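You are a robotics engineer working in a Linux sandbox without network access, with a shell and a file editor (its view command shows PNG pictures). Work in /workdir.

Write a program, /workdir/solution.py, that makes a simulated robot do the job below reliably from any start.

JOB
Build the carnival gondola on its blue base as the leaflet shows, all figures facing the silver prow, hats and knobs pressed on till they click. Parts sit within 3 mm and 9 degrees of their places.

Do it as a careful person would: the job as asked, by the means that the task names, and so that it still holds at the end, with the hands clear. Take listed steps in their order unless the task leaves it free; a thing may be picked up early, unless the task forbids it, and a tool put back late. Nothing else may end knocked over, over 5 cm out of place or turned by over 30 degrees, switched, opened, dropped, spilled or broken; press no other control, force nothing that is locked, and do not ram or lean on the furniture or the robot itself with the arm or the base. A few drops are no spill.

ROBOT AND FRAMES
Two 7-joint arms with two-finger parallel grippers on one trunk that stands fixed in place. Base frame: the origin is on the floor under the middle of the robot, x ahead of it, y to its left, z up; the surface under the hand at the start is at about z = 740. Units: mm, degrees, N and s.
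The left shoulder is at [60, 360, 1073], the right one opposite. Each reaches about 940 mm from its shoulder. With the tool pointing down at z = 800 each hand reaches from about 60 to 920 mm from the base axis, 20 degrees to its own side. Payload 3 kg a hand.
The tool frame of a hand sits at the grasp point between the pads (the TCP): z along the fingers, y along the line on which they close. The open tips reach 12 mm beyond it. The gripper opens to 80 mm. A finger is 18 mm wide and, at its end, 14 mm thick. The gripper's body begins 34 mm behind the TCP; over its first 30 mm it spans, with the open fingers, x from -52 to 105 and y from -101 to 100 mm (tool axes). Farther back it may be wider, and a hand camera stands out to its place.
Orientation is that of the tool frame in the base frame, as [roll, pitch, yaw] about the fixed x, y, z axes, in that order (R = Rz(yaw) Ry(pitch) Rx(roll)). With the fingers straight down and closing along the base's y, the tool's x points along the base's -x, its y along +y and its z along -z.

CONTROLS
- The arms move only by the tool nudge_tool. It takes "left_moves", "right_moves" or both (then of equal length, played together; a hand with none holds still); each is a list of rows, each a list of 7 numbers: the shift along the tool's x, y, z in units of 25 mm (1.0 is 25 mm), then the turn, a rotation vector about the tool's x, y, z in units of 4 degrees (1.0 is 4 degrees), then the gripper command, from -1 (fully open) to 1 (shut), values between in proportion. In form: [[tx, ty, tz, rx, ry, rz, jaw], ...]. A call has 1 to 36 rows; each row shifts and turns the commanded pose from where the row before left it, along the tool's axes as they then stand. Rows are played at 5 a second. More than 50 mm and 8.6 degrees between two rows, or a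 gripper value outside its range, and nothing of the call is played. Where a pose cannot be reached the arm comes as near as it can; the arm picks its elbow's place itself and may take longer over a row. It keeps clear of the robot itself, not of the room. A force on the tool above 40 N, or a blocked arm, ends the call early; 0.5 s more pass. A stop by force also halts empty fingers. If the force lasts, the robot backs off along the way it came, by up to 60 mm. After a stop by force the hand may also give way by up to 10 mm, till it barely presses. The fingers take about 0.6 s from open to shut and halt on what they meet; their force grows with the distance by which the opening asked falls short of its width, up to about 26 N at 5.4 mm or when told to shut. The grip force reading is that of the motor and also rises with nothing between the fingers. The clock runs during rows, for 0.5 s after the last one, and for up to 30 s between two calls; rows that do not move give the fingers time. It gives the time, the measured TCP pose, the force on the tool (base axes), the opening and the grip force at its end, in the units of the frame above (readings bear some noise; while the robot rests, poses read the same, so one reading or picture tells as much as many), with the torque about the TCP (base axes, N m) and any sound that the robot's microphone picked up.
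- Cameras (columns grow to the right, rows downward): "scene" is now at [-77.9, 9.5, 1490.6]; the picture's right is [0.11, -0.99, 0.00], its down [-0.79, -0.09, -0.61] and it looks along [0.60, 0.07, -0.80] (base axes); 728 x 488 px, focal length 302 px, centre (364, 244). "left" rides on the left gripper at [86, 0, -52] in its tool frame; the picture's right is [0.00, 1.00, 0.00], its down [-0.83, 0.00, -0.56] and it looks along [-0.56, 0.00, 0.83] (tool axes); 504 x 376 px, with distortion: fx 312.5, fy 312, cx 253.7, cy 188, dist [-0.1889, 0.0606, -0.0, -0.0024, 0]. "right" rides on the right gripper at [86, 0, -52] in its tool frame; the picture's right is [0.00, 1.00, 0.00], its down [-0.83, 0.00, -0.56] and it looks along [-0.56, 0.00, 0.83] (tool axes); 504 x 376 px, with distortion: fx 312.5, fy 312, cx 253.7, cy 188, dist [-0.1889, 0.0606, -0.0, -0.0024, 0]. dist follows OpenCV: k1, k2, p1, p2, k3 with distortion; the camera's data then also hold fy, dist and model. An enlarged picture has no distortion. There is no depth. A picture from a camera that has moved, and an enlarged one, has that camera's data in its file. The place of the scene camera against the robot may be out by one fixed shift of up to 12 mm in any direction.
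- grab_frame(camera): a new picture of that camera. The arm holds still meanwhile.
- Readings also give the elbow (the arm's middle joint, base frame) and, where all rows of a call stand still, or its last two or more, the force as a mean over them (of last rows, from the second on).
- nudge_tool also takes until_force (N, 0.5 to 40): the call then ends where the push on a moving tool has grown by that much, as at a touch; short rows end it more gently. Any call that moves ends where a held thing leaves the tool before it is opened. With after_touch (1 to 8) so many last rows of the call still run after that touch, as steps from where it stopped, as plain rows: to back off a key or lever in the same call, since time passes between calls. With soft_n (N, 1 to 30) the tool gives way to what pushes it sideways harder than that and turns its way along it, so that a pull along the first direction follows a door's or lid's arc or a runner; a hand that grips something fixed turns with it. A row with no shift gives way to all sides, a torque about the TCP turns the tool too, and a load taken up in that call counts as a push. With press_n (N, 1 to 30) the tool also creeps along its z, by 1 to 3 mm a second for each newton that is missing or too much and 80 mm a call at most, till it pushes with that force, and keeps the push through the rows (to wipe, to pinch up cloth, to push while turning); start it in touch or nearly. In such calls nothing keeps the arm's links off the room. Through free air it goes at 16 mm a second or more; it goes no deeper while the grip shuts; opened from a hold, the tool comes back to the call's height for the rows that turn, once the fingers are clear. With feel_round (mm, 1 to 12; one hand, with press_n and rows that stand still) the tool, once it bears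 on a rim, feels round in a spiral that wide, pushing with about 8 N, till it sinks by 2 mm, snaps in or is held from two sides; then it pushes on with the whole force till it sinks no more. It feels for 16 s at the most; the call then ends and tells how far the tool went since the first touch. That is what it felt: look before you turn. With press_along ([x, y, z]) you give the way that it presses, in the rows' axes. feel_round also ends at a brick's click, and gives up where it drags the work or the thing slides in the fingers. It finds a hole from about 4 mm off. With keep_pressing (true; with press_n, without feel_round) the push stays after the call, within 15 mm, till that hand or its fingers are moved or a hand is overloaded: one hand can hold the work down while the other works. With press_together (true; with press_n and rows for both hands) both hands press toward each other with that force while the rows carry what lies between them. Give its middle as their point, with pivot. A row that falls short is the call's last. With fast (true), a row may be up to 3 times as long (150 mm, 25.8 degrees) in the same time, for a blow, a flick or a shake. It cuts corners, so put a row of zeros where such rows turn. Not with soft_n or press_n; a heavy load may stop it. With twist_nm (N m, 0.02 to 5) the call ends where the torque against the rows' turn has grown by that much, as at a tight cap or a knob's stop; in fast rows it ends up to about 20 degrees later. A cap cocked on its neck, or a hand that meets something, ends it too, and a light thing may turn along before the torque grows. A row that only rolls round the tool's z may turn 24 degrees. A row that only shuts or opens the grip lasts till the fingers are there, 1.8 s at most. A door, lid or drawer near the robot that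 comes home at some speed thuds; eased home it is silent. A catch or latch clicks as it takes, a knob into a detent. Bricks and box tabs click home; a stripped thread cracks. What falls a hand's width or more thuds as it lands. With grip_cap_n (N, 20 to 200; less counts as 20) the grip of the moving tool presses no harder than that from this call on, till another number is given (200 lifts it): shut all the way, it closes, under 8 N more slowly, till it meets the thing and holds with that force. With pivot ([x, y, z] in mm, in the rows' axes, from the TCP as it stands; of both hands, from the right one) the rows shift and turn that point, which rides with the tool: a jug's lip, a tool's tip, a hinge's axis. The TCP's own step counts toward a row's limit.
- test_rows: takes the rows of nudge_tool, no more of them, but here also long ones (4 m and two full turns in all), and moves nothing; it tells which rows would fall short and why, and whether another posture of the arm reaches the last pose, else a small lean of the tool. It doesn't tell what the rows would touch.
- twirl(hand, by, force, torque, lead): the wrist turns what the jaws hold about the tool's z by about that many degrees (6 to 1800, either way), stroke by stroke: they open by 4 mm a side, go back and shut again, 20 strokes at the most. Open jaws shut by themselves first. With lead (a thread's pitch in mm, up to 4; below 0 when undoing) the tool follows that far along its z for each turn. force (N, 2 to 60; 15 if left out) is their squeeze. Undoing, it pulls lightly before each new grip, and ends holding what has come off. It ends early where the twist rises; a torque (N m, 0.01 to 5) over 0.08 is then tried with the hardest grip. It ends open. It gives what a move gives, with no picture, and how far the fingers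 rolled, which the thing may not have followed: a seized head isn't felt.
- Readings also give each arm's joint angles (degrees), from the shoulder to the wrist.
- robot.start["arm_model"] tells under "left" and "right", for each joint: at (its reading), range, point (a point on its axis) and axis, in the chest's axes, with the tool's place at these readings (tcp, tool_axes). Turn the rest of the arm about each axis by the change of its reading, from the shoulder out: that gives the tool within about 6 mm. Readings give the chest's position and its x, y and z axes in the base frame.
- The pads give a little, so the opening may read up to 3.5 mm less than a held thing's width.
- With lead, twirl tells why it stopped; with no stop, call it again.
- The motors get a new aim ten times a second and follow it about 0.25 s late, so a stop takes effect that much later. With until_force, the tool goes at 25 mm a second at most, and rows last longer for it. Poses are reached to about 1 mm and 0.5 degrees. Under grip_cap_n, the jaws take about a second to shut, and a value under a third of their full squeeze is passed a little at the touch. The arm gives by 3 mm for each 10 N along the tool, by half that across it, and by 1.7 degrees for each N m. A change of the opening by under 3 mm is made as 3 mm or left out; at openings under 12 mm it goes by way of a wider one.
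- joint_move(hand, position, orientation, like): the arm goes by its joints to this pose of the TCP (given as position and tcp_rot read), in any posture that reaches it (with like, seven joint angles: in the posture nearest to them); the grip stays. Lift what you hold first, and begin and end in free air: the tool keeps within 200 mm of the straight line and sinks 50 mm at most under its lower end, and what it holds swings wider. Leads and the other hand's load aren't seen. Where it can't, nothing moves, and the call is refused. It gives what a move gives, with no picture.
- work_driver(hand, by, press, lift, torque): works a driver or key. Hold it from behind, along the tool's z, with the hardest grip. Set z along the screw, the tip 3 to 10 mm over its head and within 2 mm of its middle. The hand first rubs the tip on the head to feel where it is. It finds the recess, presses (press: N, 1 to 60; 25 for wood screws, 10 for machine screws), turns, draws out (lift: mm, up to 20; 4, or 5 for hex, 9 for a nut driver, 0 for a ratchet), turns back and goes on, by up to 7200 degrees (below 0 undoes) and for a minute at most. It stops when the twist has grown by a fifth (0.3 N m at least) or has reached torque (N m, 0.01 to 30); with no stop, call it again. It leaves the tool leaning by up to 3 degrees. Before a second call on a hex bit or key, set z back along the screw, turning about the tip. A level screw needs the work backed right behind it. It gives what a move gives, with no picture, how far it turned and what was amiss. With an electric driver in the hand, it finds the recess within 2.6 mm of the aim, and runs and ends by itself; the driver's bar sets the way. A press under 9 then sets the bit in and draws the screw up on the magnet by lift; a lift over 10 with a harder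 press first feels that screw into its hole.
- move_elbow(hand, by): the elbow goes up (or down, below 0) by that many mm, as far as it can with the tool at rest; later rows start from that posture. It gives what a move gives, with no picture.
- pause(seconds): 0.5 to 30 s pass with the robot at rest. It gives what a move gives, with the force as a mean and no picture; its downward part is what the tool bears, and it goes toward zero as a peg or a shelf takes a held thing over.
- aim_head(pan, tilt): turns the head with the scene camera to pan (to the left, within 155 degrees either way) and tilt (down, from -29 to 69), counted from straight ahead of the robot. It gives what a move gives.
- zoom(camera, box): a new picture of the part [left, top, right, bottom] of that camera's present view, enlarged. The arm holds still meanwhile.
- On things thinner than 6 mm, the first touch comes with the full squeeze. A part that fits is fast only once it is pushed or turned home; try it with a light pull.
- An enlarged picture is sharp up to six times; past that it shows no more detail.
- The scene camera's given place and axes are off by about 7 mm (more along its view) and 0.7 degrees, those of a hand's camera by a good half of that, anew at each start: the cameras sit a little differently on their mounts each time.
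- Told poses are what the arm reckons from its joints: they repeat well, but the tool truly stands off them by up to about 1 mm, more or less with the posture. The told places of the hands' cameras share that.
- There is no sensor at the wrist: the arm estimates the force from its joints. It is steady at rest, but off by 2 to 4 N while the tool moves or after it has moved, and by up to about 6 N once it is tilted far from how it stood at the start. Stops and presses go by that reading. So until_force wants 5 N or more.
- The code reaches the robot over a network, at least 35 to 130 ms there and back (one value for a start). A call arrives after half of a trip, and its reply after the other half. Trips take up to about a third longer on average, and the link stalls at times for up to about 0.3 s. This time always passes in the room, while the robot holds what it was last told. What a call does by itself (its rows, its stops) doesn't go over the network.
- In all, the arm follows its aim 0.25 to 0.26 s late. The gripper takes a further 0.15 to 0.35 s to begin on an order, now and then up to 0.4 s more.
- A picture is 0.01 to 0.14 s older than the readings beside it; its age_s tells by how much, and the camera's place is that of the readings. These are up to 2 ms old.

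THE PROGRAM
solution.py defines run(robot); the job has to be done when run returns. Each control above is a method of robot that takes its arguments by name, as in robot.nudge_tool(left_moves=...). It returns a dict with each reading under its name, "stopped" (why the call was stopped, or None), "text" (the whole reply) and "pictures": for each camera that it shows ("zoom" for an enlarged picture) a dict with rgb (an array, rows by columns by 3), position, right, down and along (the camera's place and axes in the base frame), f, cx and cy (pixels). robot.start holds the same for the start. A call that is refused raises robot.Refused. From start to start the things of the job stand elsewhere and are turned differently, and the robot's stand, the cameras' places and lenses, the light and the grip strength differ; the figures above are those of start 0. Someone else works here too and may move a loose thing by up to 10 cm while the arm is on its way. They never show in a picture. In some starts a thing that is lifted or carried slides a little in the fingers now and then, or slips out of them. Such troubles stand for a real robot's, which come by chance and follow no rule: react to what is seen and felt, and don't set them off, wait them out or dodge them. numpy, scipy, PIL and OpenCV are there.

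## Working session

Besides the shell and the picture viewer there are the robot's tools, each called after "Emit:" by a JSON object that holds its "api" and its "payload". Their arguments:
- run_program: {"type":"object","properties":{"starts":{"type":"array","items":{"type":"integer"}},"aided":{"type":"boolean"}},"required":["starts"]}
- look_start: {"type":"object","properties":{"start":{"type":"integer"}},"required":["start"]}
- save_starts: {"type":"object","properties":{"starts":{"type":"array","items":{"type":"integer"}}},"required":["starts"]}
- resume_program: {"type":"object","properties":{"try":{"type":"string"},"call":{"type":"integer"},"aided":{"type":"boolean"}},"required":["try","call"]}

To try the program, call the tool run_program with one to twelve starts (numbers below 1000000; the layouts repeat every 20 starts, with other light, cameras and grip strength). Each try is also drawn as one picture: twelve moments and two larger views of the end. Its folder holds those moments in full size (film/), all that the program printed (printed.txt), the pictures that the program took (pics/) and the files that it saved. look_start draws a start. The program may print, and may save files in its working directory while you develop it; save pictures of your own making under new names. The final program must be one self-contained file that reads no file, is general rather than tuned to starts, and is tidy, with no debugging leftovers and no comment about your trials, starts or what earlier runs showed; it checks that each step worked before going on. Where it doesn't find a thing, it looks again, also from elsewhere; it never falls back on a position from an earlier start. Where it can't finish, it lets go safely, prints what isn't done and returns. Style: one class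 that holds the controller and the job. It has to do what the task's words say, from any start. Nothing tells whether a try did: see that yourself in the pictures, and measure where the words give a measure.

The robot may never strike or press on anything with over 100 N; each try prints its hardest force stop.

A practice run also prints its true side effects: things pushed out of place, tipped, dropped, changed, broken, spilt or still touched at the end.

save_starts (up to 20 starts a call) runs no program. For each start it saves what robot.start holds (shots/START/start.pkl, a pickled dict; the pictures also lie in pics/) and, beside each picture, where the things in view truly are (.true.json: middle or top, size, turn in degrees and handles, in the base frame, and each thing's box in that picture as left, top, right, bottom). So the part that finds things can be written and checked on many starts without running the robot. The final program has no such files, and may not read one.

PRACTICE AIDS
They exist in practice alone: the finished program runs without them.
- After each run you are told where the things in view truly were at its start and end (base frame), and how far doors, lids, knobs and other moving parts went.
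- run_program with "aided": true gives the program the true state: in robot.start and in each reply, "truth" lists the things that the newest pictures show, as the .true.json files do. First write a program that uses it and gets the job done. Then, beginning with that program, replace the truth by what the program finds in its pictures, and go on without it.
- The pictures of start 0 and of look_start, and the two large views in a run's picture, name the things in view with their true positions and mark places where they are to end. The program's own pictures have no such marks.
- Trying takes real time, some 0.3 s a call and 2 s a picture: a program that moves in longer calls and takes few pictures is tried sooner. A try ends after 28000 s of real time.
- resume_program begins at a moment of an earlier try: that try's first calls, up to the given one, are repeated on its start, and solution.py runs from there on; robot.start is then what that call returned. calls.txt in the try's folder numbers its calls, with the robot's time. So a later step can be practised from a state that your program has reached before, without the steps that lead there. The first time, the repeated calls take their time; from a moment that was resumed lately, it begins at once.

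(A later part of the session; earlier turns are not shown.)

```bash
cd /workdir && sed -n 1,520p src/6_job.py
```

```text
# --------------------------------------------------------------------------------------------- job


class GondolaBuilder:
    def __init__(self, robot):
        self.robot, self.reading = robot, robot.start
        pictures = robot.start["pictures"]
        chest = frame(np.transpose(robot.start["chest axes"]), robot.start["chest position"])
        self.hands = [Record(name=name, arm=make_arm(robot.start["arm_model"][name], chest), lens=pictures[name],
                             mount=MOUNT, jaw=80.0, load=None, hold=None) for name in ("left", "right")]
        for hand, other in zip(self.hands, self.hands[::-1]):
            hand.aim, hand.other = self.tool(hand), other
        self.head = Record(name="scene", lens=pictures["scene"], camera=told_camera(pictures["scene"]))
        self.table = TABLE
        self.settled = True
        self.parts = kit()
        self.base, self.board, self.leaflet, self.surroundings = (
            Record(name=name, mesh=mesh(shell, 20), pose=None, done=True)
            for name, shell in (("base", base_shell()), ("board", board_shell()), ("leaflet", leaflet_shell()),
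                                ("surroundings", surroundings_shell())))
        named = {thing.name: thing for thing in [self.base, *self.parts]}
        for part in self.parts:
            part.parent = named[part.parent]

    # readings

    def tool(self, hand):
        rotation = Rotation.from_euler("xyz", self.reading[hand.name + "_tcp_rot"], degrees=True)
        return frame(rotation.as_matrix(), self.reading[hand.name + "_position"])

    def joints(self, hand):
        return np.radians(self.reading[hand.name + "_joint angles"])

    def width(self, hand):
        return self.reading[hand.name + "_width"]

    def gripper(self, hand):
        """The bodies of the two fingers and of the palm."""
        shapes = [(FINGER, pose) for pose in finger_poses(self.width(hand))] + [(PALM, np.eye(4))]
        return [Record(name=(hand.name, k), mesh=shape, pose=self.tool(hand) @ pose) for k, (shape, pose) in enumerate(shapes)]

    def things(self, *left_out):
        """All that is known to stand on the table."""
        names = [thing.name for thing in (*left_out, *(hand.load for hand in self.hands)) if thing]
        return [thing for thing in (self.base, self.board, self.leaflet, *self.parts)
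                if thing.pose is not None and thing.name not in names]

    # moves

    def note(self, reading):
        self.reading, self.settled = reading, False
        for hand in self.hands:
            part = hand.load
            if part:
                part.pose = self.tool(hand) @ hand.hold
                if self.width(hand) < 1.5:
                    hand.load = None
                    self.forget(part)
                    raise RuntimeError(f"the {part.name} slipped out of the fingers")

    def forget(self, part):
        if part.pose is not None:
            self.last_seen = middle_of(part)
        part.pose, part.measured, part.done = None, False, False

    def glide(self, hand, *legs, **options):
        """Moves the tool along straight legs, each a goal and the mm for a row. Tells whether it got there."""
        poses = [hand.aim]
        for goal, mm in legs:
            poses += line(poses[-1], goal, mm, min(mm, 6))
        for first in range(0, len(poses) - 1, 36):
            stretch = poses[first:first + 37]
            rows = [[*(inv(a) @ b)[:3, 3] / 25, *np.degrees(turn_between(a, b)) / 4, 1 - hand.jaw / 40]
                    for a, b in zip(stretch, stretch[1:])]
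            self.reading = self.robot.nudge_tool(**{hand.name + "_moves": np.array(rows).tolist()}, **options)
            stopped = self.reading["stopped"]
            hand.aim = self.tool(hand) if stopped else stretch[-1]
            self.note(self.reading)
            if stopped:
                return False
        return True

    def set_jaw(self, hand, width):
        if hand.jaw != min(width, 80.0):
            hand.jaw = min(width, 80.0)
            self.glide(hand, (hand.aim, 1), (hand.aim, 1))

    def route(self, hand, goal):
        """The lowest clear way across to a place over the goal: its poses, their postures and the room for the other arm."""
        arm, start = hand.arm, hand.aim
        heights = relief(self.things() + [self.surroundings] * (self.surroundings.pose is not None), 20, self.table + 52)
        points = np.vstack([PALM_PROBES[::5], finger_probes(self.width(hand))[::8]])
        if hand.load:
            points = np.vstack([points, apply(hand.hold, hand.load.mesh.skin[:500])])
        level = min(start[2, 3], goal[2, 3])
        while level < self.table + 500:
            ends = np.array([shift(z=max(level - pose[2, 3], 0)) @ pose for pose in (start, goal)])
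            (first,), _ = postures(arm, ends[:1], self.joints(hand)[None])
            (last,), (awkward,) = postures(arm, ends[1:], postures(arm, [goal])[0])
            if np.isinf(awkward):
                return None
            length = max(gap(*ends)[0], 90 * np.abs(last - first).max())
            count = 1 + int(length / (120 if hand.load else 320))
            seeds = np.linspace(first, last, count + 1)
            poses = forward(arm, seeds)[0]
            straight = poses.copy()
            straight[:, :3, 3] = np.linspace(*ends[:, :3, 3], count + 1)
            joints, awkward = postures(arm, straight, seeds)
            reached = np.isfinite(awkward)
            poses[reached], seeds[reached] = straight[reached], joints[reached]
            poses[[0, -1]] = ends
            passed = np.vstack([np.linspace(a, b, 3 + int(length / count / 18)) for a, b in zip(seeds, seeds[1:])])
            short = 18 + max(sunk(heights, forward(arm, passed)[0], points).max(), arm_sunk(heights, arm, passed).max())
            if short <= 0:
                room = arm_gaps(arm, passed, hand.other.arm, self.joints(hand.other))
                return Record(poses=poses, joints=seeds, crowded=room.min() < min(room[0] - 5, 10))
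            level += max(short, 10)
        return None

    def travel(self, hand, goal):
        """Takes the hand up as far as needed, across by its joints, and down to the goal."""
        route = self.route(hand, goal)
        if route and route.crowded and not hand.other.load:
            self.park(hand.other)
        if not route:
            raise RuntimeError("no clear way")
        if route.poses[0][2, 3] > hand.aim[2, 3] + 1:
            self.glide(hand, (route.poses[0], 15 if hand.load else 30))
        for pose, joints in zip(route.poses[1:], route.joints[1:]):
            angles = Rotation.from_matrix(pose[:3, :3]).as_euler("xyz", degrees=True)
            self.reading = self.robot.joint_move(hand=hand.name, position=pose[:3, 3].tolist(), orientation=angles.tolist(),
                                                 like=np.degrees(joints).tolist())
            hand.aim = self.tool(hand) if self.reading["stopped"] else pose
            self.note(self.reading)
            if self.reading["stopped"]:
                raise RuntimeError(self.reading["stopped"])
        if hand.aim[2, 3] > goal[2, 3] + 0.1 and not self.glide(hand, (goal, 12)):
            raise RuntimeError(self.reading["stopped"])

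    def park(self, hand):
        rest = shift(360, np.sign(hand.arm.points[0, 1]) * 500, self.table + 340) @ DOWN
        if gap(hand.aim, rest)[0] > 5:
            self.travel(hand, rest)

    # pictures

    def camera(self, eye):
        return eye.camera if eye is self.head else self.tool(eye) @ eye.mount

    def lens_pixels(self, eye, points):
        """Where points are in the plain picture of a camera."""
        local = apply(inv(self.camera(eye)), points)
        flat = np.clip(local[:, :2] / np.maximum(local[:, 2:], 1), -1.3, 1.3)
        k1, k2 = eye.lens.get("dist", (0, 0))[:2]
        square = (flat ** 2).sum(1, keepdims=True)
        return flat * (1 + k1 * square + k2 * square ** 2) * eye.lens["f"] + [eye.lens["cx"], eye.lens["cy"]]

    def picture(self, eye, points, enlarged=1.0):
        """A view of the points by the head or a hand, joined from several pictures if one is not enlarged enough."""
        if not self.settled:
            self.note(self.robot.pause(seconds=0.6))
            self.settled = True
        size = np.array(eye.lens["rgb"].shape[1::-1])
        pixels = self.lens_pixels(eye, points).clip(0, size)
        low, high = pixels.min(0), pixels.max(0)
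        box = np.ceil(size * np.clip(((high - low + 4) / size).max(), 1 / 6, 1 / enlarged))
        counts = np.where(enlarged > 1, 1 + np.ceil((high - low - box).clip(0) / (0.9 * box)), 1).astype(int)
        tiles = []
        for cell in np.ndindex(*counts):
            corner = (low + high - box) / 2 + 0.9 * box * (cell - (counts - 1) / 2)
            corner = corner.round().clip(0, size - box)
            reply = self.robot.zoom(camera=eye.name, box=np.r_[corner, corner + box].astype(int).tolist())
            tiles.append(reply["pictures"]["zoom"])
        f = tiles[0]["f"]
        starts = np.array([[-tile["cx"] * f / tile["f"], -tile["cy"] * f / tile["f"]] for tile in tiles])
        whole = np.max([start + size * f / tile["f"] for start, tile in zip(starts, tiles)], 0) - starts.min(0)
        rgb = np.zeros((*whole.round().astype(int)[::-1], 3), np.uint8)
        for start, tile in zip(starts - starts.min(0), tiles):
            factor = f / tile["f"]
            cv2.warpAffine(np.asarray(tile["rgb"], np.uint8), np.c_[factor * np.eye(2), start + (factor - 1) / 2],
                           rgb.shape[1::-1], rgb, borderMode=cv2.BORDER_TRANSPARENT)
        grippers = {hand.name: self.gripper(hand) for hand in self.hands}
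        scene = [self.base, self.board, self.leaflet, *self.parts, *grippers["left"], *grippers["right"]]
        return make_view(rgb, self.camera(eye), f, -starts.min(0) - 0.5, scene, eye=eye, grippers=grippers)

    def viewpoints(self, hand, target, rises, distances):
        """Clear poses from which the hand's camera looks down on the target at these angles, with their costs."""
        sight = hand.mount @ turn(x=-8)
        poses = np.array([shift(*target) @ turn(z=way) @ DOWN @ turn(y=rise - 48) @ shift(*-apply(sight, [0, 0, distance]))
                          for way in range(0, 360, 15) for rise in rises for distance in distances])
        joints, costs = postures(hand.arm, poses)
        heights = relief(self.things() + [self.surroundings], 20, self.table + 52)
        costs[np.maximum(sunk(heights, poses, np.r_[PALM_PROBES[::5], finger_probes(80)[::8]]),
                         arm_sunk(heights, hand.arm, joints)) > -22] = np.inf
        room = arm_gaps(hand.arm, joints, hand.other.arm, self.joints(hand.other))
        costs += np.where(room < 25, np.inf if hand.other.load else 1.0, 0) + 0.1 * np.abs(joints - self.joints(hand)).max(1)
        return [(cost, pose) for cost, pose in zip(costs, poses) if np.isfinite(cost)]

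    def take_stand(self, hands, target, rises, distances, drawback):
        """Takes one of the hands to where its camera has the least drawback, and returns that hand."""
        stands = [(cost + drawback((pose @ hand.mount)[:3, 3]), hand, pose)
                  for hand in hands for cost, pose in self.viewpoints(hand, target, rises, distances)]
        for _, hand, pose in sorted(stands, key=lambda stand: stand[0])[:25]:
            route = self.route(hand, pose)
            if route and not (route.crowded and hand.other.load):
                self.travel(hand, pose)
                return hand
        raise RuntimeError("no place to look from")

    # getting ready

    def calibrate(self, hand):
        """Finds where the camera sits on the hand from pictures of the fingers."""
        def finger_views(width, groups, margin):
            self.set_jaw(hand, width)
            fingers = self.gripper(hand)
            return [self.picture(hand, np.vstack([around(fingers[k], margin) for k in group])) for group in groups]

        def adjust(views, slack, reaches):
            fit(views, [], [(views, slack)], lambda view: view.grippers[hand.name][:2], reaches)
            hand.mount = inv(self.tool(hand)) @ views[0].camera

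        view, = finger_views(30, [(0, 1)], 14)
        shell = sum((placed(pose, finger_shell()) for pose in finger_poses(self.width(hand))), [])
        view.scene, tool, axes = [], self.tool(hand), view.camera[:3, :3]
        poses = [shift(*depth * axes[:, 2]) @ tool for depth in range(-18, 19, 3)]
        _, pose = seek([view], Record(name="fingers", mesh=mesh(shell)), poses, grid(0.7, 18, 18, 0) @ axes.T, 1.5)[0]
        view.camera = tool @ inv(pose) @ view.camera
        adjust([view], leeway(3, 0.2), (2, 1.5, 1, 0.6, 0.4))
        views = finger_views(4, [(0, 1)], 1) + finger_views(42, [(0,), (1,)], 1) + finger_views(80, [(0,), (1,)], 1)
        adjust(views, leeway(2, 0.5), (1, 0.7, 0.5, 0.3, 0.2, 0.15, 0.15))
        return np.mean([max(edge_match(view, finger) for finger in view.grippers[hand.name][:2]) for view in views])

    def find_base(self):
        view = self.picture(self.head, [[x, y, self.table] for x in (250, 1000) for y in (-450, 450)])
        pose = blue_slab(view)
        if pose is None:
            raise RuntimeError("the base is not to be seen")
        both = Record(name="base", mesh=BASE_ON_BOARD)
        sight = unit(pose[:3, 3] - view.camera[:3, 3])
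        poses = [shift(*depth * sight) @ pose @ turn(z=way + more)
                 for depth in range(-40, 41, 10) for way in (0, 180) for more in range(-3, 4)]
        guesses = [body_at(both, pose) for _, pose in seek([view], both, poses, grid(3, 24, 24, 0), 0.3)[:3]]
        for guess in guesses:
            fit([view], [(guess, leeway(10, [1, 1, 3]))], reaches=np.geomspace(8, 2, 8))
        view.base = max(guesses, key=lambda guess: edge_match(view, guess)).pose
        self.set_base(view.base)
        return view

    def set_base(self, pose):
        self.base.pose = self.board.pose = self.surroundings.pose = shift(*pose[:3, 3]) @ turn(z=np.degrees(np.arctan2(pose[1, 0], pose[0, 0])))

    def get_ready(self):
        overview = self.find_base()
        views = []
        for hand in self.hands:
            side = np.sign(hand.arm.points[0, 1])
            self.park(hand.other)
            self.travel(hand, shift(*self.base.pose[:3, 3] + [-20, side * 90, 260]) @ turn(z=-90 * side) @ DOWN @ turn(y=30))
            print("calib", self.calibrate(hand))
            views.append(self.picture(hand, around(self.base, 20)))
        guess = Record(name="base", mesh=BASE_ON_BOARD, pose=self.base.pose)
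        self.board.pose = None
        _, guess.pose = seek(views, guess, [shift(z=z) @ guess.pose @ turn(z=way) for z in range(-24, 25, 8) for way in (-1.5, 0, 1.5)],
                             grid(2, 30, 30, 4), 0.5)[0]
        fit(views, [(guess, leeway(5, [0.02, 0.02, 1]))], [([view], STAND) for view in views], reaches=np.geomspace(6, 1, 10))
        print("base", guess.pose[:3, 3], [edge_match(view, guess) for view in views])
        self.set_base(guess.pose)
        self.table = self.base.pose[2, 3] - 26.8
        overview.camera = self.base.pose @ inv(overview.base) @ overview.camera
        fit([overview], [], [([overview], leeway(12, 1))], lambda view: [self.base, self.board], np.geomspace(8, 2, 6))
        print("scene", edge_match(overview, self.board))
        self.head.camera = overview.camera


    # finding the parts

    def find_leaflet(self):
        view = self.picture(self.head, apply(self.base.pose, [(x, y, z) for x in (-350, 350) for y, z in ((120, -27), (420, 260))]))
        poses = [self.base.pose @ shift(0, 200, -27) @ turn(z=way) for way in range(60, 121, 2)]
        _, self.leaflet.pose = seek([view], self.leaflet, poses, grid(3, 200, 100, 0) @ self.base.pose[:3, :3].T, 0.25)[0]
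        fit([view], [(self.leaflet, leeway([8, 8, 0.1], [0.02, 0.02, 2]))], reaches=np.geomspace(10, 2, 6))

    def ground(self, part):
        return relief([thing for thing in self.things(part) if thing.name in ("board", "base", "hull")], 0, self.table)

    def free_areas(self, view):
        """The pixels of a view that show nothing known: first on the table, then in the hull."""
        x, y, _ = apply(inv(self.base.pose), on_level(view, np.indices(view.size).T, self.table + 15)).T
        table = ((x > -580) & (x < 440) & (y > -290) & (y < 330)).T
        hulls = [thing for thing in self.things() if thing.name == "hull"]
        others = self.things(self.base, self.board, *hulls) + [body for hand in self.hands for body in self.gripper(hand)]
        known = silhouette(view, *others) | (paint_map(view.rgb, "water") > 0.5)
        for body in [self.board, *hulls]:
            known[tuple(outline(view, body, 20000)[1].round().astype(int).T[::-1])] = 1
        known, hull = (cv2.dilate(mask, np.ones((5, 5))) for mask in (known, silhouette(view, *hulls)))
        return table > (known | hull), hull > known

    def candidates(self, view, part):
        """Likenesses and poses of what could be the part in a view, the likeliest places first."""
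        eye, view = view.eye, shrunk(view, on_level(view, view.size / 2, self.table), 600, 1.4)
        if part.name in HOLDERS:
            held = self.base.pose @ shift(*HOLDERS[part.name], -12)
            yield from fitted([view], part, seek([view], part, [held], grid(1, 5, 5, 0), density_for(part)), 1)
        for free in self.free_areas(view):
            for place in sightings(view, part, free):
                reach = 8 + 1.4 * part.mesh.radius
                close = view if eye is self.head else self.picture(eye, place + circle(reach, 0))
                yield best(resting_at(close, part, place, self.ground(part)))

    def spot(self, view, parts):
        """Looks all over a view for those of the parts whose places are not known, the large ones first."""
        for part in sorted(parts, key=lambda part: -part.mesh.radius):
            if part.pose is None:
                found = [(FAINTLY - 0.06 * (view.eye is self.head), None)]
                for candidate in self.candidates(view, part):
                    found.append(candidate)
                    if candidate[0] > (CLEARLY + FAIRLY) / 2:
                        break
                print("   spot", part.name, np.array([score for score, _ in found[1:]]))
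                part.pose = best(found)[1]

    def blocked(self, eye, points, *left_out):
        """The share of the points that things on the table or a loaded hand hide from the eye."""
        grippers = [body for hand in self.hands if hand.load for body in self.gripper(hand)]
        return hidden(eye, points, self.things(*left_out) + grippers).mean()

    def inspect(self, parts):
        """Measures parts from two or three sides with the cameras on the hands."""
        def drawback(part, eye):
            middle = middle_of(part)
            points = apply(part.pose, part.mesh.skin[part.mesh.skin[:, 2] > part.depth][:32]) + circle(5, 3, sides=32)
            sameness = sum(max(0, 1 - angle(eye - middle, view.camera[:3, 3] - middle) / 50) for view in part.views)
            return 5 * self.blocked(eye, points, part) + 4 * sameness

        def in_sight(hand, part):
            eye, pixels = self.camera(hand)[:3, 3], self.lens_pixels(hand, around(part, 12))
            return (np.linalg.norm(middle_of(part) - eye) < 380 and drawback(part, eye) < 1
                    and np.all((pixels > 0) & (pixels < np.array(hand.lens["rgb"].shape[1::-1]) * [1, 0.68])))

        for part in parts:
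            part.views = []
        for part in sorted(parts, key=lambda part: -part.mesh.radius):
            for count in (2, 3):
                while len(part.views) < count:
                    hand = self.take_stand(self.hands, middle_of(part), (45, 62), (280,), lambda eye: drawback(part, eye))
                    for other in parts:
                        if other is part or (len(other.views) < 2 and in_sight(hand, other)):
                            other.views.append(self.picture(hand, around(other, 14), 1.8))
                score, pose = recognise(part.views, part, 20, self.ground(part))
                print("   inspect", part.name, count, round(score, 2), pv(pose))
                if score > CLEARLY:
                    break
            part.pose, part.measured = pose, True
            if score < FAIRLY:
                self.forget(part)

    def overviews(self):
        """Views of the table, first from the head, then from the hands, beginning where a part was last seen."""
        for hand in self.hands:
            self.park(hand)
        if self.leaflet.pose is None:
            self.find_leaflet()
        yield self.picture(self.head, apply(self.base.pose, [(x, y, z) for x in (-540, 440) for y, z in ((-280, -27), (230, 20))]), 4.5)
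        spots = apply(self.base.pose, [(x, y, -16) for x in (-360, -140, 80, 300) for y in (-140, 60)])
        for target in sorted(spots, key=lambda spot: np.linalg.norm(spot - self.last_seen)):
            hand = self.take_stand(self.hands, target, (65, 80), (340,), lambda eye: angle(eye - target, UP) / 20)
            yield self.picture(hand, target + oblong(280, 280, 0), 1.8)

    def locate(self, parts):
        """Measures the parts, searching the table for those that are not where they were thought to be."""
        overviews = self.overviews()
        while True:
            self.inspect([part for part in parts if part.pose is not None and not part.measured])
            view = None if all(part.measured for part in parts) else next(overviews, None)
            if not view:
                return
            self.spot(view, parts)

    # choosing a grip

    def reliefs(self, *left_out):
        things = self.things(*left_out) + [self.surroundings]
        return {margin: relief(things, margin, self.table) for margin in (1, 2, 4, 7, 12, 20)}

    def room(self, tool, grip, reliefs, inner=None):
        """The cost, the tool's pose and the opening with which a hand has room for a grip, or None.

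        With inner, the reliefs without the part that is to be gripped, the tool may be set higher."""
        slack = grip.slack if inner else 0
        least = max(0, 1 + sunk((inner or reliefs)[1], [tool], finger_probes(grip.width + 3))[0])
        for cramp, spare, margin, palm_margin in OPENINGS if least <= slack else ():
            rise = max(least, 1 + sunk(reliefs[margin], [tool], finger_probes(grip.width + spare))[0],
                       palm_margin / 2 + 2 + sunk(reliefs[palm_margin], [tool], PALM_PROBES)[0])
            if rise <= slack and grip.width + spare <= 80:
                return Record(cost=cramp + rise / 10, tool=shift(z=rise) @ tool, opening=grip.width + spare)
        return None

    def effort(self, hand, tools, reliefs):
        """How awkward each pose of the tool is for an arm; infinite where the arm cannot take it."""
        joints, awkward = postures(hand.arm, tools)
        return np.where(arm_sunk(reliefs[20], hand.arm, joints) > -12, np.inf, awkward + [slant(tool) for tool in tools])

    def plan(self, part, goals, holds):
        """The best way for one hand to take a part to one of the goals with one of the holds, or None."""
        holds = [(tool, grip) for tool, grip in holds if handy(tool, 25) and handy(goals[0] @ inv(part.pose) @ tool, 12)]
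        if not holds:
            return None
        outer, inner = self.reliefs(), self.reliefs(part)
        picks = [(effort + grip.cost + 3 * abs(tool[2, 1]), slant(goals[0] @ inv(part.pose) @ tool), hand, tool, grip)
                 for hand in self.hands
                 for effort, (tool, grip) in zip(self.effort(hand, [tool for tool, _ in holds], outer), holds)]
        chosen = Record(cost=30)
        for cost, least, hand, tool, grip in sorted(picks, key=lambda pick: pick[0] + pick[1]):
            start = cost + least < chosen.cost - 0.15 and self.room(tool, grip, outer, inner)
            if not start or cost + least + start.cost > chosen.cost - 0.15:
                continue
            hold = inv(start.tool) @ part.pose
            tools = goals @ inv(hold)
            costs = cost + start.cost + self.effort(hand, tools, inner)
            for k in np.argsort(costs):
                end = costs[k] < chosen.cost - 0.1 and self.room(tools[k], grip, inner)
                if end and costs[k] + end.cost < chosen.cost:
                    chosen = Record(cost=costs[k] + end.cost, hand=hand, part=part, hold=hold, grip=grip,
                                    opening=start.opening, release=end.opening, goal=goals[k])
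        return chosen if chosen.cost < 30 else None

    def plan_direct(self, part):
        return self.plan(part, self.goals(part), fitting_holds(part))

    def free_places(self, part):
        """Places on the board with room round them, the roomiest first."""
        top = self.base.pose[2, 3] - 16
        heights = relief(self.things(part), 0, self.table)
        room = cv2.distanceTransform(np.uint8(heights < top + 1), cv2.DIST_L2, 3)
        places = apply(self.base.pose, grid(20, 340, 100, 0) + [0, -90, -16])
        worth = np.minimum(height_at(room, places) - part.mesh.radius, 110) - np.linalg.norm(places - [560, 0, top], axis=1) / 10
        chosen = []
        for place in places[np.argsort(-worth)]:
            if len(chosen) < 2 and all(np.linalg.norm(place - other) > 200 for other in chosen):
                chosen.append(place)
        return chosen

    def plan_regrip(self, part):
        """A way to set a part down from where it can be gripped better: upright if it can be, else turned about."""
        def laid(pose, place):
            turned = frame(pose[:3, :3]) @ shift(*-part.mesh.middle)
            height = 0.7 - apply(turned, part.mesh.corners)[:, 2].min()
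            return np.array([shift(*place + height * UP) @ turn(z=way) @ turned for way in range(0, 360, 30)])

        places, start = self.free_places(part), part.pose
        upright = np.vstack([laid(np.eye(4), place) for place in places])
        stands = part.name not in HOLDERS
        plan = stands and self.plan(part, upright, fitting_holds(part))
        if plan:
            return plan
        options = []
        for pose in np.vstack([laid(start, place) for place in places]):
            part.pose = pose
            onward = self.plan_direct(part) or (stands and self.plan(part, upright, fitting_holds(part)))
            part.pose = start
            if onward:
                options.append((onward.cost, pose))
        holds = hauling_holds(part)
        plans = (self.plan(part, pose[None], holds) for _, pose in sorted(options, key=lambda option: option[0]))
        return next(filter(None, plans), None)

    # handling

    def goals(self, part):
        return np.array(spins(part, part.parent.pose @ part.seat))

    def lift(self, hand, *legs):
        """Raises the hand to heights above where it is, each with the mm for a row."""
        if not self.glide(hand, *((shift(z=height) @ hand.aim, mm) for height, mm in legs)):
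            raise RuntimeError(self.reading["stopped"])

    def pick(self, plan):
        hand, part = plan.hand, plan.part
        grasp = part.pose @ inv(plan.hold)
        height = max(apply(part.pose, part.mesh.corners)[:, 2].max() + 22 - grasp[2, 3], 30)
        self.set_jaw(hand, plan.opening)
        self.travel(hand, shift(z=height) @ grasp)
        view, before = self.picture(hand, around(part, 5)), body_at(part, part.pose)
        fit([view, *part.views], [(part, leeway([2, 2, 0.4], 2))], [([old], STAND) for old in part.views],
            reaches=np.geomspace(2.5, 0.25, 8))
        print("   pregrasp", round(likeness([view], part, part.pose), 2), middle_of(part) - middle_of(before), offset_from(part, part.pose, before.pose))
        SHOW([view], [part], "pre")
        part.measured = False
        if likeness([view], part, part.pose) < FAINTLY:
            raise RuntimeError(f"the {part.name} is not where it was")
        part.pose = nearest_spin(part, part.pose, before.pose)
        grasp = part.pose @ inv(plan.hold)
        if not self.glide(hand, (shift(z=height - 8) @ grasp, 4), (shift(z=4) @ grasp, 4), (grasp, 1.4), until_force=10):
            if gap(hand.aim, grasp)[0] > 3:
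                raise RuntimeError(f"the fingers met something beside the {part.name}")
            self.lift(hand, (1, 1))
        self.set_jaw(hand, 0)
        print("   grip", self.width(hand), pv(inv(grasp) @ self.tool(hand)))
        if not 0.55 * plan.grip.width < self.width(hand) < plan.grip.width + 2.5:
            self.set_jaw(hand, plan.opening)
            raise RuntimeError(f"the fingers missed the {part.name}")
        hand.load, hand.hold = part, inv(self.tool(hand)) @ part.pose
        self.lift(hand, (18, 3), (height + 10, 10))

    def watch(self, hand, part, goal):
        """Takes the other hand to where it sees a held part and its seat from another side. Returns the eyes."""
        mouth = apply(goal, part.depth * UP)
        foot = part.mesh.skin[part.mesh.skin[:, 2] < 30][:30]
        points = np.vstack([apply(shift(z=part.depth + 8) @ goal, foot), apply(part.pose, foot), mouth + circle(6, 2)])
        sight = unit(self.camera(hand)[:3, 3] - mouth)

        def drawback(eye):
            return 4 * self.blocked(eye, points) + 3 * (unit(eye - mouth) @ sight) ** 2

        try:
            self.set_jaw(hand.other, 80)
            return [hand, self.take_stand([hand.other], mouth + 10 * UP, (22, 30, 40), (240, 310), drawback)]
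        except (RuntimeError, self.robot.Refused) as trouble:
            print("   no observer", trouble)
```

```bash
cd /workdir && sed -n 520,710p src/6_job.py; cat dev/main.py dev/rec.py
```

```text
            print("   no observer", trouble)
            if not hand.load:
                raise
            return [hand]

    def size_up(self, eyes, part, parent, slack):
        """Measures a part and its parent in the same pictures. Returns the part's likeness."""
        hand, tool, before = eyes[0], self.tool(eyes[0]), part.pose
        fingers = self.gripper(hand)[:2]
        joint = np.r_[apply(parent.pose @ part.seat, circle(14, part.depth - 12)), apply(part.pose, circle(14, part.depth))]
        whole = np.r_[joint, around(part, 6 + part.mesh.radius / 8), apply(tool, oblong(24, self.width(hand) + 30, 0))]
        regions = [whole, joint] if 27 < part.mesh.radius < 100 else [whole]
        shots = [[self.picture(eye, region, 1.0 if eye is hand else 1.5) for region in regions] for eye in eyes]
        views, stands = sum(shots, []), [(group, leeway(1.5, 0.15)) for group in shots[1:]]
        if stands:
            fit(shots[1], [], stands, lambda view: fingers + [parent], np.geomspace(3, 0.8, 4))
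        wide, density = [group[0] for group in shots], 1.5 * density_for(part)
        poses = [tool @ turn(y=swing) @ inv(tool) @ before for swing in np.linspace(-3, 3, 13) * slack]
        ranked = seek(wide, part, poses, grid(1 / density, slack, 2, slack) @ tool[:3, :3].T, density)
        _, pose = best(fitted(wide, part, ranked, 2) + fitted(wide, part, [(0, before)], 1))
        part.pose = nearest_spin(part, pose, before)
        sway = 3 if part.clicks else [0.25, 0.25, 0.6]
        fit(views, [(part, leeway(2, 3)), (parent, leeway(2, sway))], stands, lambda view: fingers, np.geomspace(2.5, 0.2, 9))
        if hand.load:
            hand.hold = inv(tool) @ part.pose
        score = likeness(wide, part, part.pose)
        print("   size_up %.2f" % score, np.array([[edge_match(v, b) for v in views] for b in (part, parent)]).ravel(), "moved", pv(inv(before) @ part.pose),
              "rel", pv(inv(nearest_spin(part, parent.pose @ part.seat, part.pose)) @ part.pose))
        SHOW(views, [part, parent] + fingers, "%.2f" % score)
        return score

    def insert(self, plan):
        hand, part = plan.hand, plan.part
        parent = body_at(part.parent, part.parent.pose)

        def above(height):
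            goal = nearest_spin(part, parent.pose @ part.seat, plan.goal)
            return goal @ shift(z=height) @ inv(hand.hold)

        def proud():
            return (inv(parent.pose @ part.seat) @ part.pose)[2, 3]

        self.travel(hand, above(part.depth + 20))
        eyes = self.watch(hand, part, plan.goal)
        for attempt in range(4):
            if self.size_up(eyes, part, parent, 9) < FAINTLY:
                raise RuntimeError(f"the {part.name} does not sit in the fingers as it should")
            self.glide(hand, (above(part.depth + 14), 3), (above(part.depth + 6), 2), until_force=10)
            self.size_up(eyes, part, parent, 4)
            self.glide(hand, (above(part.depth + 3), 1), (above(-3), 1), until_force=9)
            print("   in", round(proud(), 2), pv(inv(above(0)) @ self.tool(hand)), self.reading[hand.name + "_wrist_force"])
            if self.press(hand, part, above, proud) if part.clicks else proud() < 0.4 * part.depth:
                break
            self.glide(hand, (above(part.depth + 16), 3))
        else:
            raise RuntimeError(f"the {part.name} does not go in")
        self.release(hand, plan.release)
        part.pose = nearest_spin(part, parent.pose @ part.seat, part.pose)
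        score = self.size_up(eyes, part, parent, 4)
        mm, degrees = offset_from(part, part.pose, parent.pose @ part.seat)
        part.done = score > FAINTLY and mm < 0.4 * part.depth and degrees < 6
        print("   DONE" if part.done else "   NOT DONE", part.name, round(mm, 2), round(degrees, 1), "t", self.reading["t"])

    def press(self, hand, part, above, proud):
        if proud() > part.depth - 0.7:
            return False
        for force in (12, 20, 28):
            along = hand.aim[:3, :3].T @ -part.pose[:3, 2]
            self.note(self.robot.nudge_tool(**{hand.name + "_moves": [[0] * 6 + [1]] * 6}, press_n=force, press_along=along.tolist()))
            hand.aim = self.tool(hand)
            print("   press", force, round(proud(), 2), pv(inv(above(0)) @ self.tool(hand)), self.reading[hand.name + "_wrist_force"])
            if "snap" in self.reading["text"] or "click" in self.reading["text"]:
                return True
        return proud() < 1

    def release(self, hand, opening):
        hand.load = None
        self.set_jaw(hand, opening)
        self.lift(hand, (10, 2.5), (28, 6))

    def set_down(self, hand, goal, opening):
        tool = goal @ inv(hand.hold)
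        self.travel(hand, shift(z=20) @ tool)
        self.glide(hand, (shift(z=6) @ tool, 3), (shift(z=-2) @ tool, 1), until_force=6)
        self.release(hand, opening)

    def choose(self, part):
        """The next thing to do with a part. It may change roles with one that is just like it."""
        twins = [other for other in self.parts
                 if np.array_equal(other.mesh.corners, part.mesh.corners) and other.measured and not other.done]
        for planner in (self.plan_direct, self.plan_regrip):
            for twin in twins:
                part.pose, part.views, twin.pose, twin.views = twin.pose, twin.views, part.pose, part.views
                plan = planner(part)
                if plan:
                    return plan, planner == self.plan_direct
        part.measured = False
        raise RuntimeError(f"there is no way to grip the {part.name}")

    def add(self, part):
        """Takes a part to its seat, or to where it can be gripped for that."""
        self.locate([part])
        if not part.measured:
            raise RuntimeError(f"the {part.name} is not to be seen")
        plan, direct = self.choose(part)
        print("PLAN", part.name, "direct" if direct else "regrip", plan.hand.name, round(plan.cost, 2), plan.opening, plan.release, "tilts",
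              [round(angle((pose @ inv(plan.hold))[:3, 2], -UP)) for pose in (part.pose, plan.goal)], "call", self.robot.n)
        self.pick(plan)
        if direct:
            self.insert(plan)
        else:
            self.set_down(plan.hand, plan.goal, plan.release)

    def let_go(self):
        """Sets down what the hands hold."""
        for hand in self.hands:
            part = hand.load
            if part:
                lowest = apply(part.pose, part.mesh.corners)[:, 2].min()
                self.set_down(hand, shift(*self.free_places(part)[0] - [*middle_of(part)[:2], lowest]) @ part.pose, self.width(hand) + 20)

    def build(self):
        self.get_ready()
        self.last_seen = apply(self.base.pose, [*HOLDERS["lantern"], 0])
        self.locate(self.parts)
        for part in self.parts:
            for _ in range(6):
                if part.parent.done and not part.done:
                    try:
                        self.let_go()
                        self.add(part)
                    except (RuntimeError, self.robot.Refused) as trouble:
                        print("TROUBLE", trouble)
        self.let_go()
        for hand in self.hands:
            self.park(hand)


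def handy(tool, roll):
    """Whether a tool points down well enough and closes level to within so many degrees."""
    return tool[2, 2] < -np.cos(np.radians(68)) and abs(tool[2, 1]) < np.sin(np.radians(roll))


def slant(tool):
    return (angle(tool[:3, 2], -UP) / 40) ** 2


def fitting_holds(part):
    """Poses of the tool, each with its grip, with which a part can be put on its seat."""
    up = part.pose[2, :3]
    level = np.degrees(np.arctan2(up[1], up[0])) * (abs(up[2]) < 0.996)
    return [(part.pose @ shift(*grip.point) @ turn(z=way) @ DOWN @ turn(y=lean) @ shift(z=-2.6), grip)
            for grip in part.grips for way in grip.ways or level + np.arange(0, 360, 15)
            for lean in np.arange(-grip.lean, grip.lean + 1, 7.5)]


def hauling_holds(part):
    """Poses of the tool, each with its grip, that take a part from above however it lies."""
    cloud, weight = apply(part.pose, probes(part.mesh, 1.5)), apply(part.pose, part.mesh.skin.mean(0))
    holds = []
    for way in range(0, 180, 10):
        axes = shift(*weight) @ turn(z=way)
        points = apply(inv(axes), cloud)
        for x in grid(6, min(0.7 * part.mesh.radius, 50), 0, 0)[:, 0]:
            between = points[np.abs(points[:, 0] - x) < 8]
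            if len(between) < 20:
                continue
            (_, low, bottom), (_, high, top) = between.min(0), between.max(0)
            one, other = (between[np.abs(between[:, 1] - y) < 0.6][:, ::2] for y in (low, high))
            skew = np.linalg.norm(one[:, None] - other, axis=2).min() / (high - low)
            tip = max(min(one[:, 1].mean(), other[:, 1].mean()) - 9, bottom + 1, top - 38)
            slack = min(one[:, 1].max(), other[:, 1].max()) - 2 - tip
            askance = max(abs(one[:, 0].mean() - x), abs(other[:, 0].mean() - x))
            if skew < 0.5 and slack > 0:
                pinch = grip(None, round(high - low), None, 0, slack, 8 * skew + abs(x) / 20 + askance / 6)
                holds += [(axes @ shift(x, (low + high) / 2, tip + 12) @ turn(z=flip) @ DOWN, pinch) for flip in (0, 180)]
    return holds


def nearest_spin(part, pose, other):
    """Of the poses in which a part looks the same, the one that is least turned from another."""
    between = pose[:3, :3].T @ other[:3, :3]
    way = np.degrees(np.arctan2(between[1, 0] - between[0, 1], between[0, 0] + between[1, 1]))
    step = 360 / part.symmetry
    return pose @ turn(z=way if part.symmetry == ROUND else step * round(way / step))


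# Ways to open the fingers round a part: the cost, the spare width, and the room left round fingers and palm.
OPENINGS = (0, 20, 7, 12), (0.3, 13, 4, 12), (0.8, 26, 2, 7), (1, 8, 2, 4), (2.5, 4, 1, 4)
BASE_ON_BOARD = mesh(base_shell() + board_shell(), 20)
_N=[0]; os.makedirs('show',exist_ok=True)
def SHOW(views,bodies,label=''):
    ims=[]
    for v in views:
        sc=min(376/v.size[1],700/v.size[0]); im=cv2.resize(np.clip(v.rgb[:,:,::-1]*1.3,0,255).astype(np.uint8),None,fx=sc,fy=sc,interpolation=cv2.INTER_AREA)
        for b,c in zip(bodies,[(0,255,0),(255,255,0),(255,0,255),(255,0,255)]+[(0,255,0)]*20):
            for p in ((outline(v,b,400)[1]+.5)*sc-.5).round().astype(int): im[min(p[1],im.shape[0]-1),min(p[0],im.shape[1]-1)]=c
        ims.append(np.pad(im[::-1,::-1],[(0,377-im.shape[0]),(0,2),(0,0)]))
    im=np.ascontiguousarray(np.hstack(ims)); _N[0]+=1
    cv2.putText(im,'%d %s %s'%(_N[0],bodies[0].name,label),(3,370),0,.6,(0,255,255),1); cv2.imwrite('show/%03d_%s.png'%(_N[0],bodies[0].name.replace(' ','')),im)
def run(robot):
    sys.stdout=open('log.txt','w',buffering=1); cv2.setNumThreads(1)
    j=GondolaBuilder(Rec(robot))
    try: j.build()
    except Exception: traceback.print_exc(file=sys.stdout)
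    print('END not done:',[p.name for p in j.parts if not p.done],'t',j.reading['t'],'cpu %.0f'%time.process_time())
    sys.stdout=sys.__stdout__; print(' '*3000)
import pickle,time,os,sys,traceback
np.set_printoptions(precision=2,suppress=True,linewidth=220)
def pv(T): return np.r_[T[:3,3],np.degrees(Rotation.from_matrix(T[:3,:3]).as_rotvec())]
class Rec:
    """records all calls; pictures are kept as PNG bytes"""
    def __init__(s,robot):
        s._r=robot; s.start=robot.start; s.Refused=robot.Refused; s._f=open('rec.pkl','wb'); s.n=0; s._put('start',{},robot.start)
    def _put(s,name,kw,o):
        if isinstance(o,dict):
            o=dict(o); o['pictures']={k:dict(p,rgb=cv2.imencode('.png',np.asarray(p['rgb'],np.uint8),[cv2.IMWRITE_PNG_COMPRESSION,1])[1]) for k,p in (o.get('pictures') or {}).items()}
        pickle.dump((name,kw,o),s._f); s._f.flush()
    def __getattr__(s,name):
        def call(**kw):
            s.n+=1
            try: o=getattr(s._r,name)(**kw)
            except s.Refused as e: s._put(name,kw,str(e)); print('   REFUSED',s.n,name,e); raise
            s._put(name,kw,o); s.last=o
            extra=[l for l in o['text'].split('\n') if l and not l.startswith(('left_','right_','chest','head','t:','stops so far')) and 'joints allow' not in l] if name!='zoom' else []
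            if extra: print('   #',s.n,name,extra)
            return o
        return call
```

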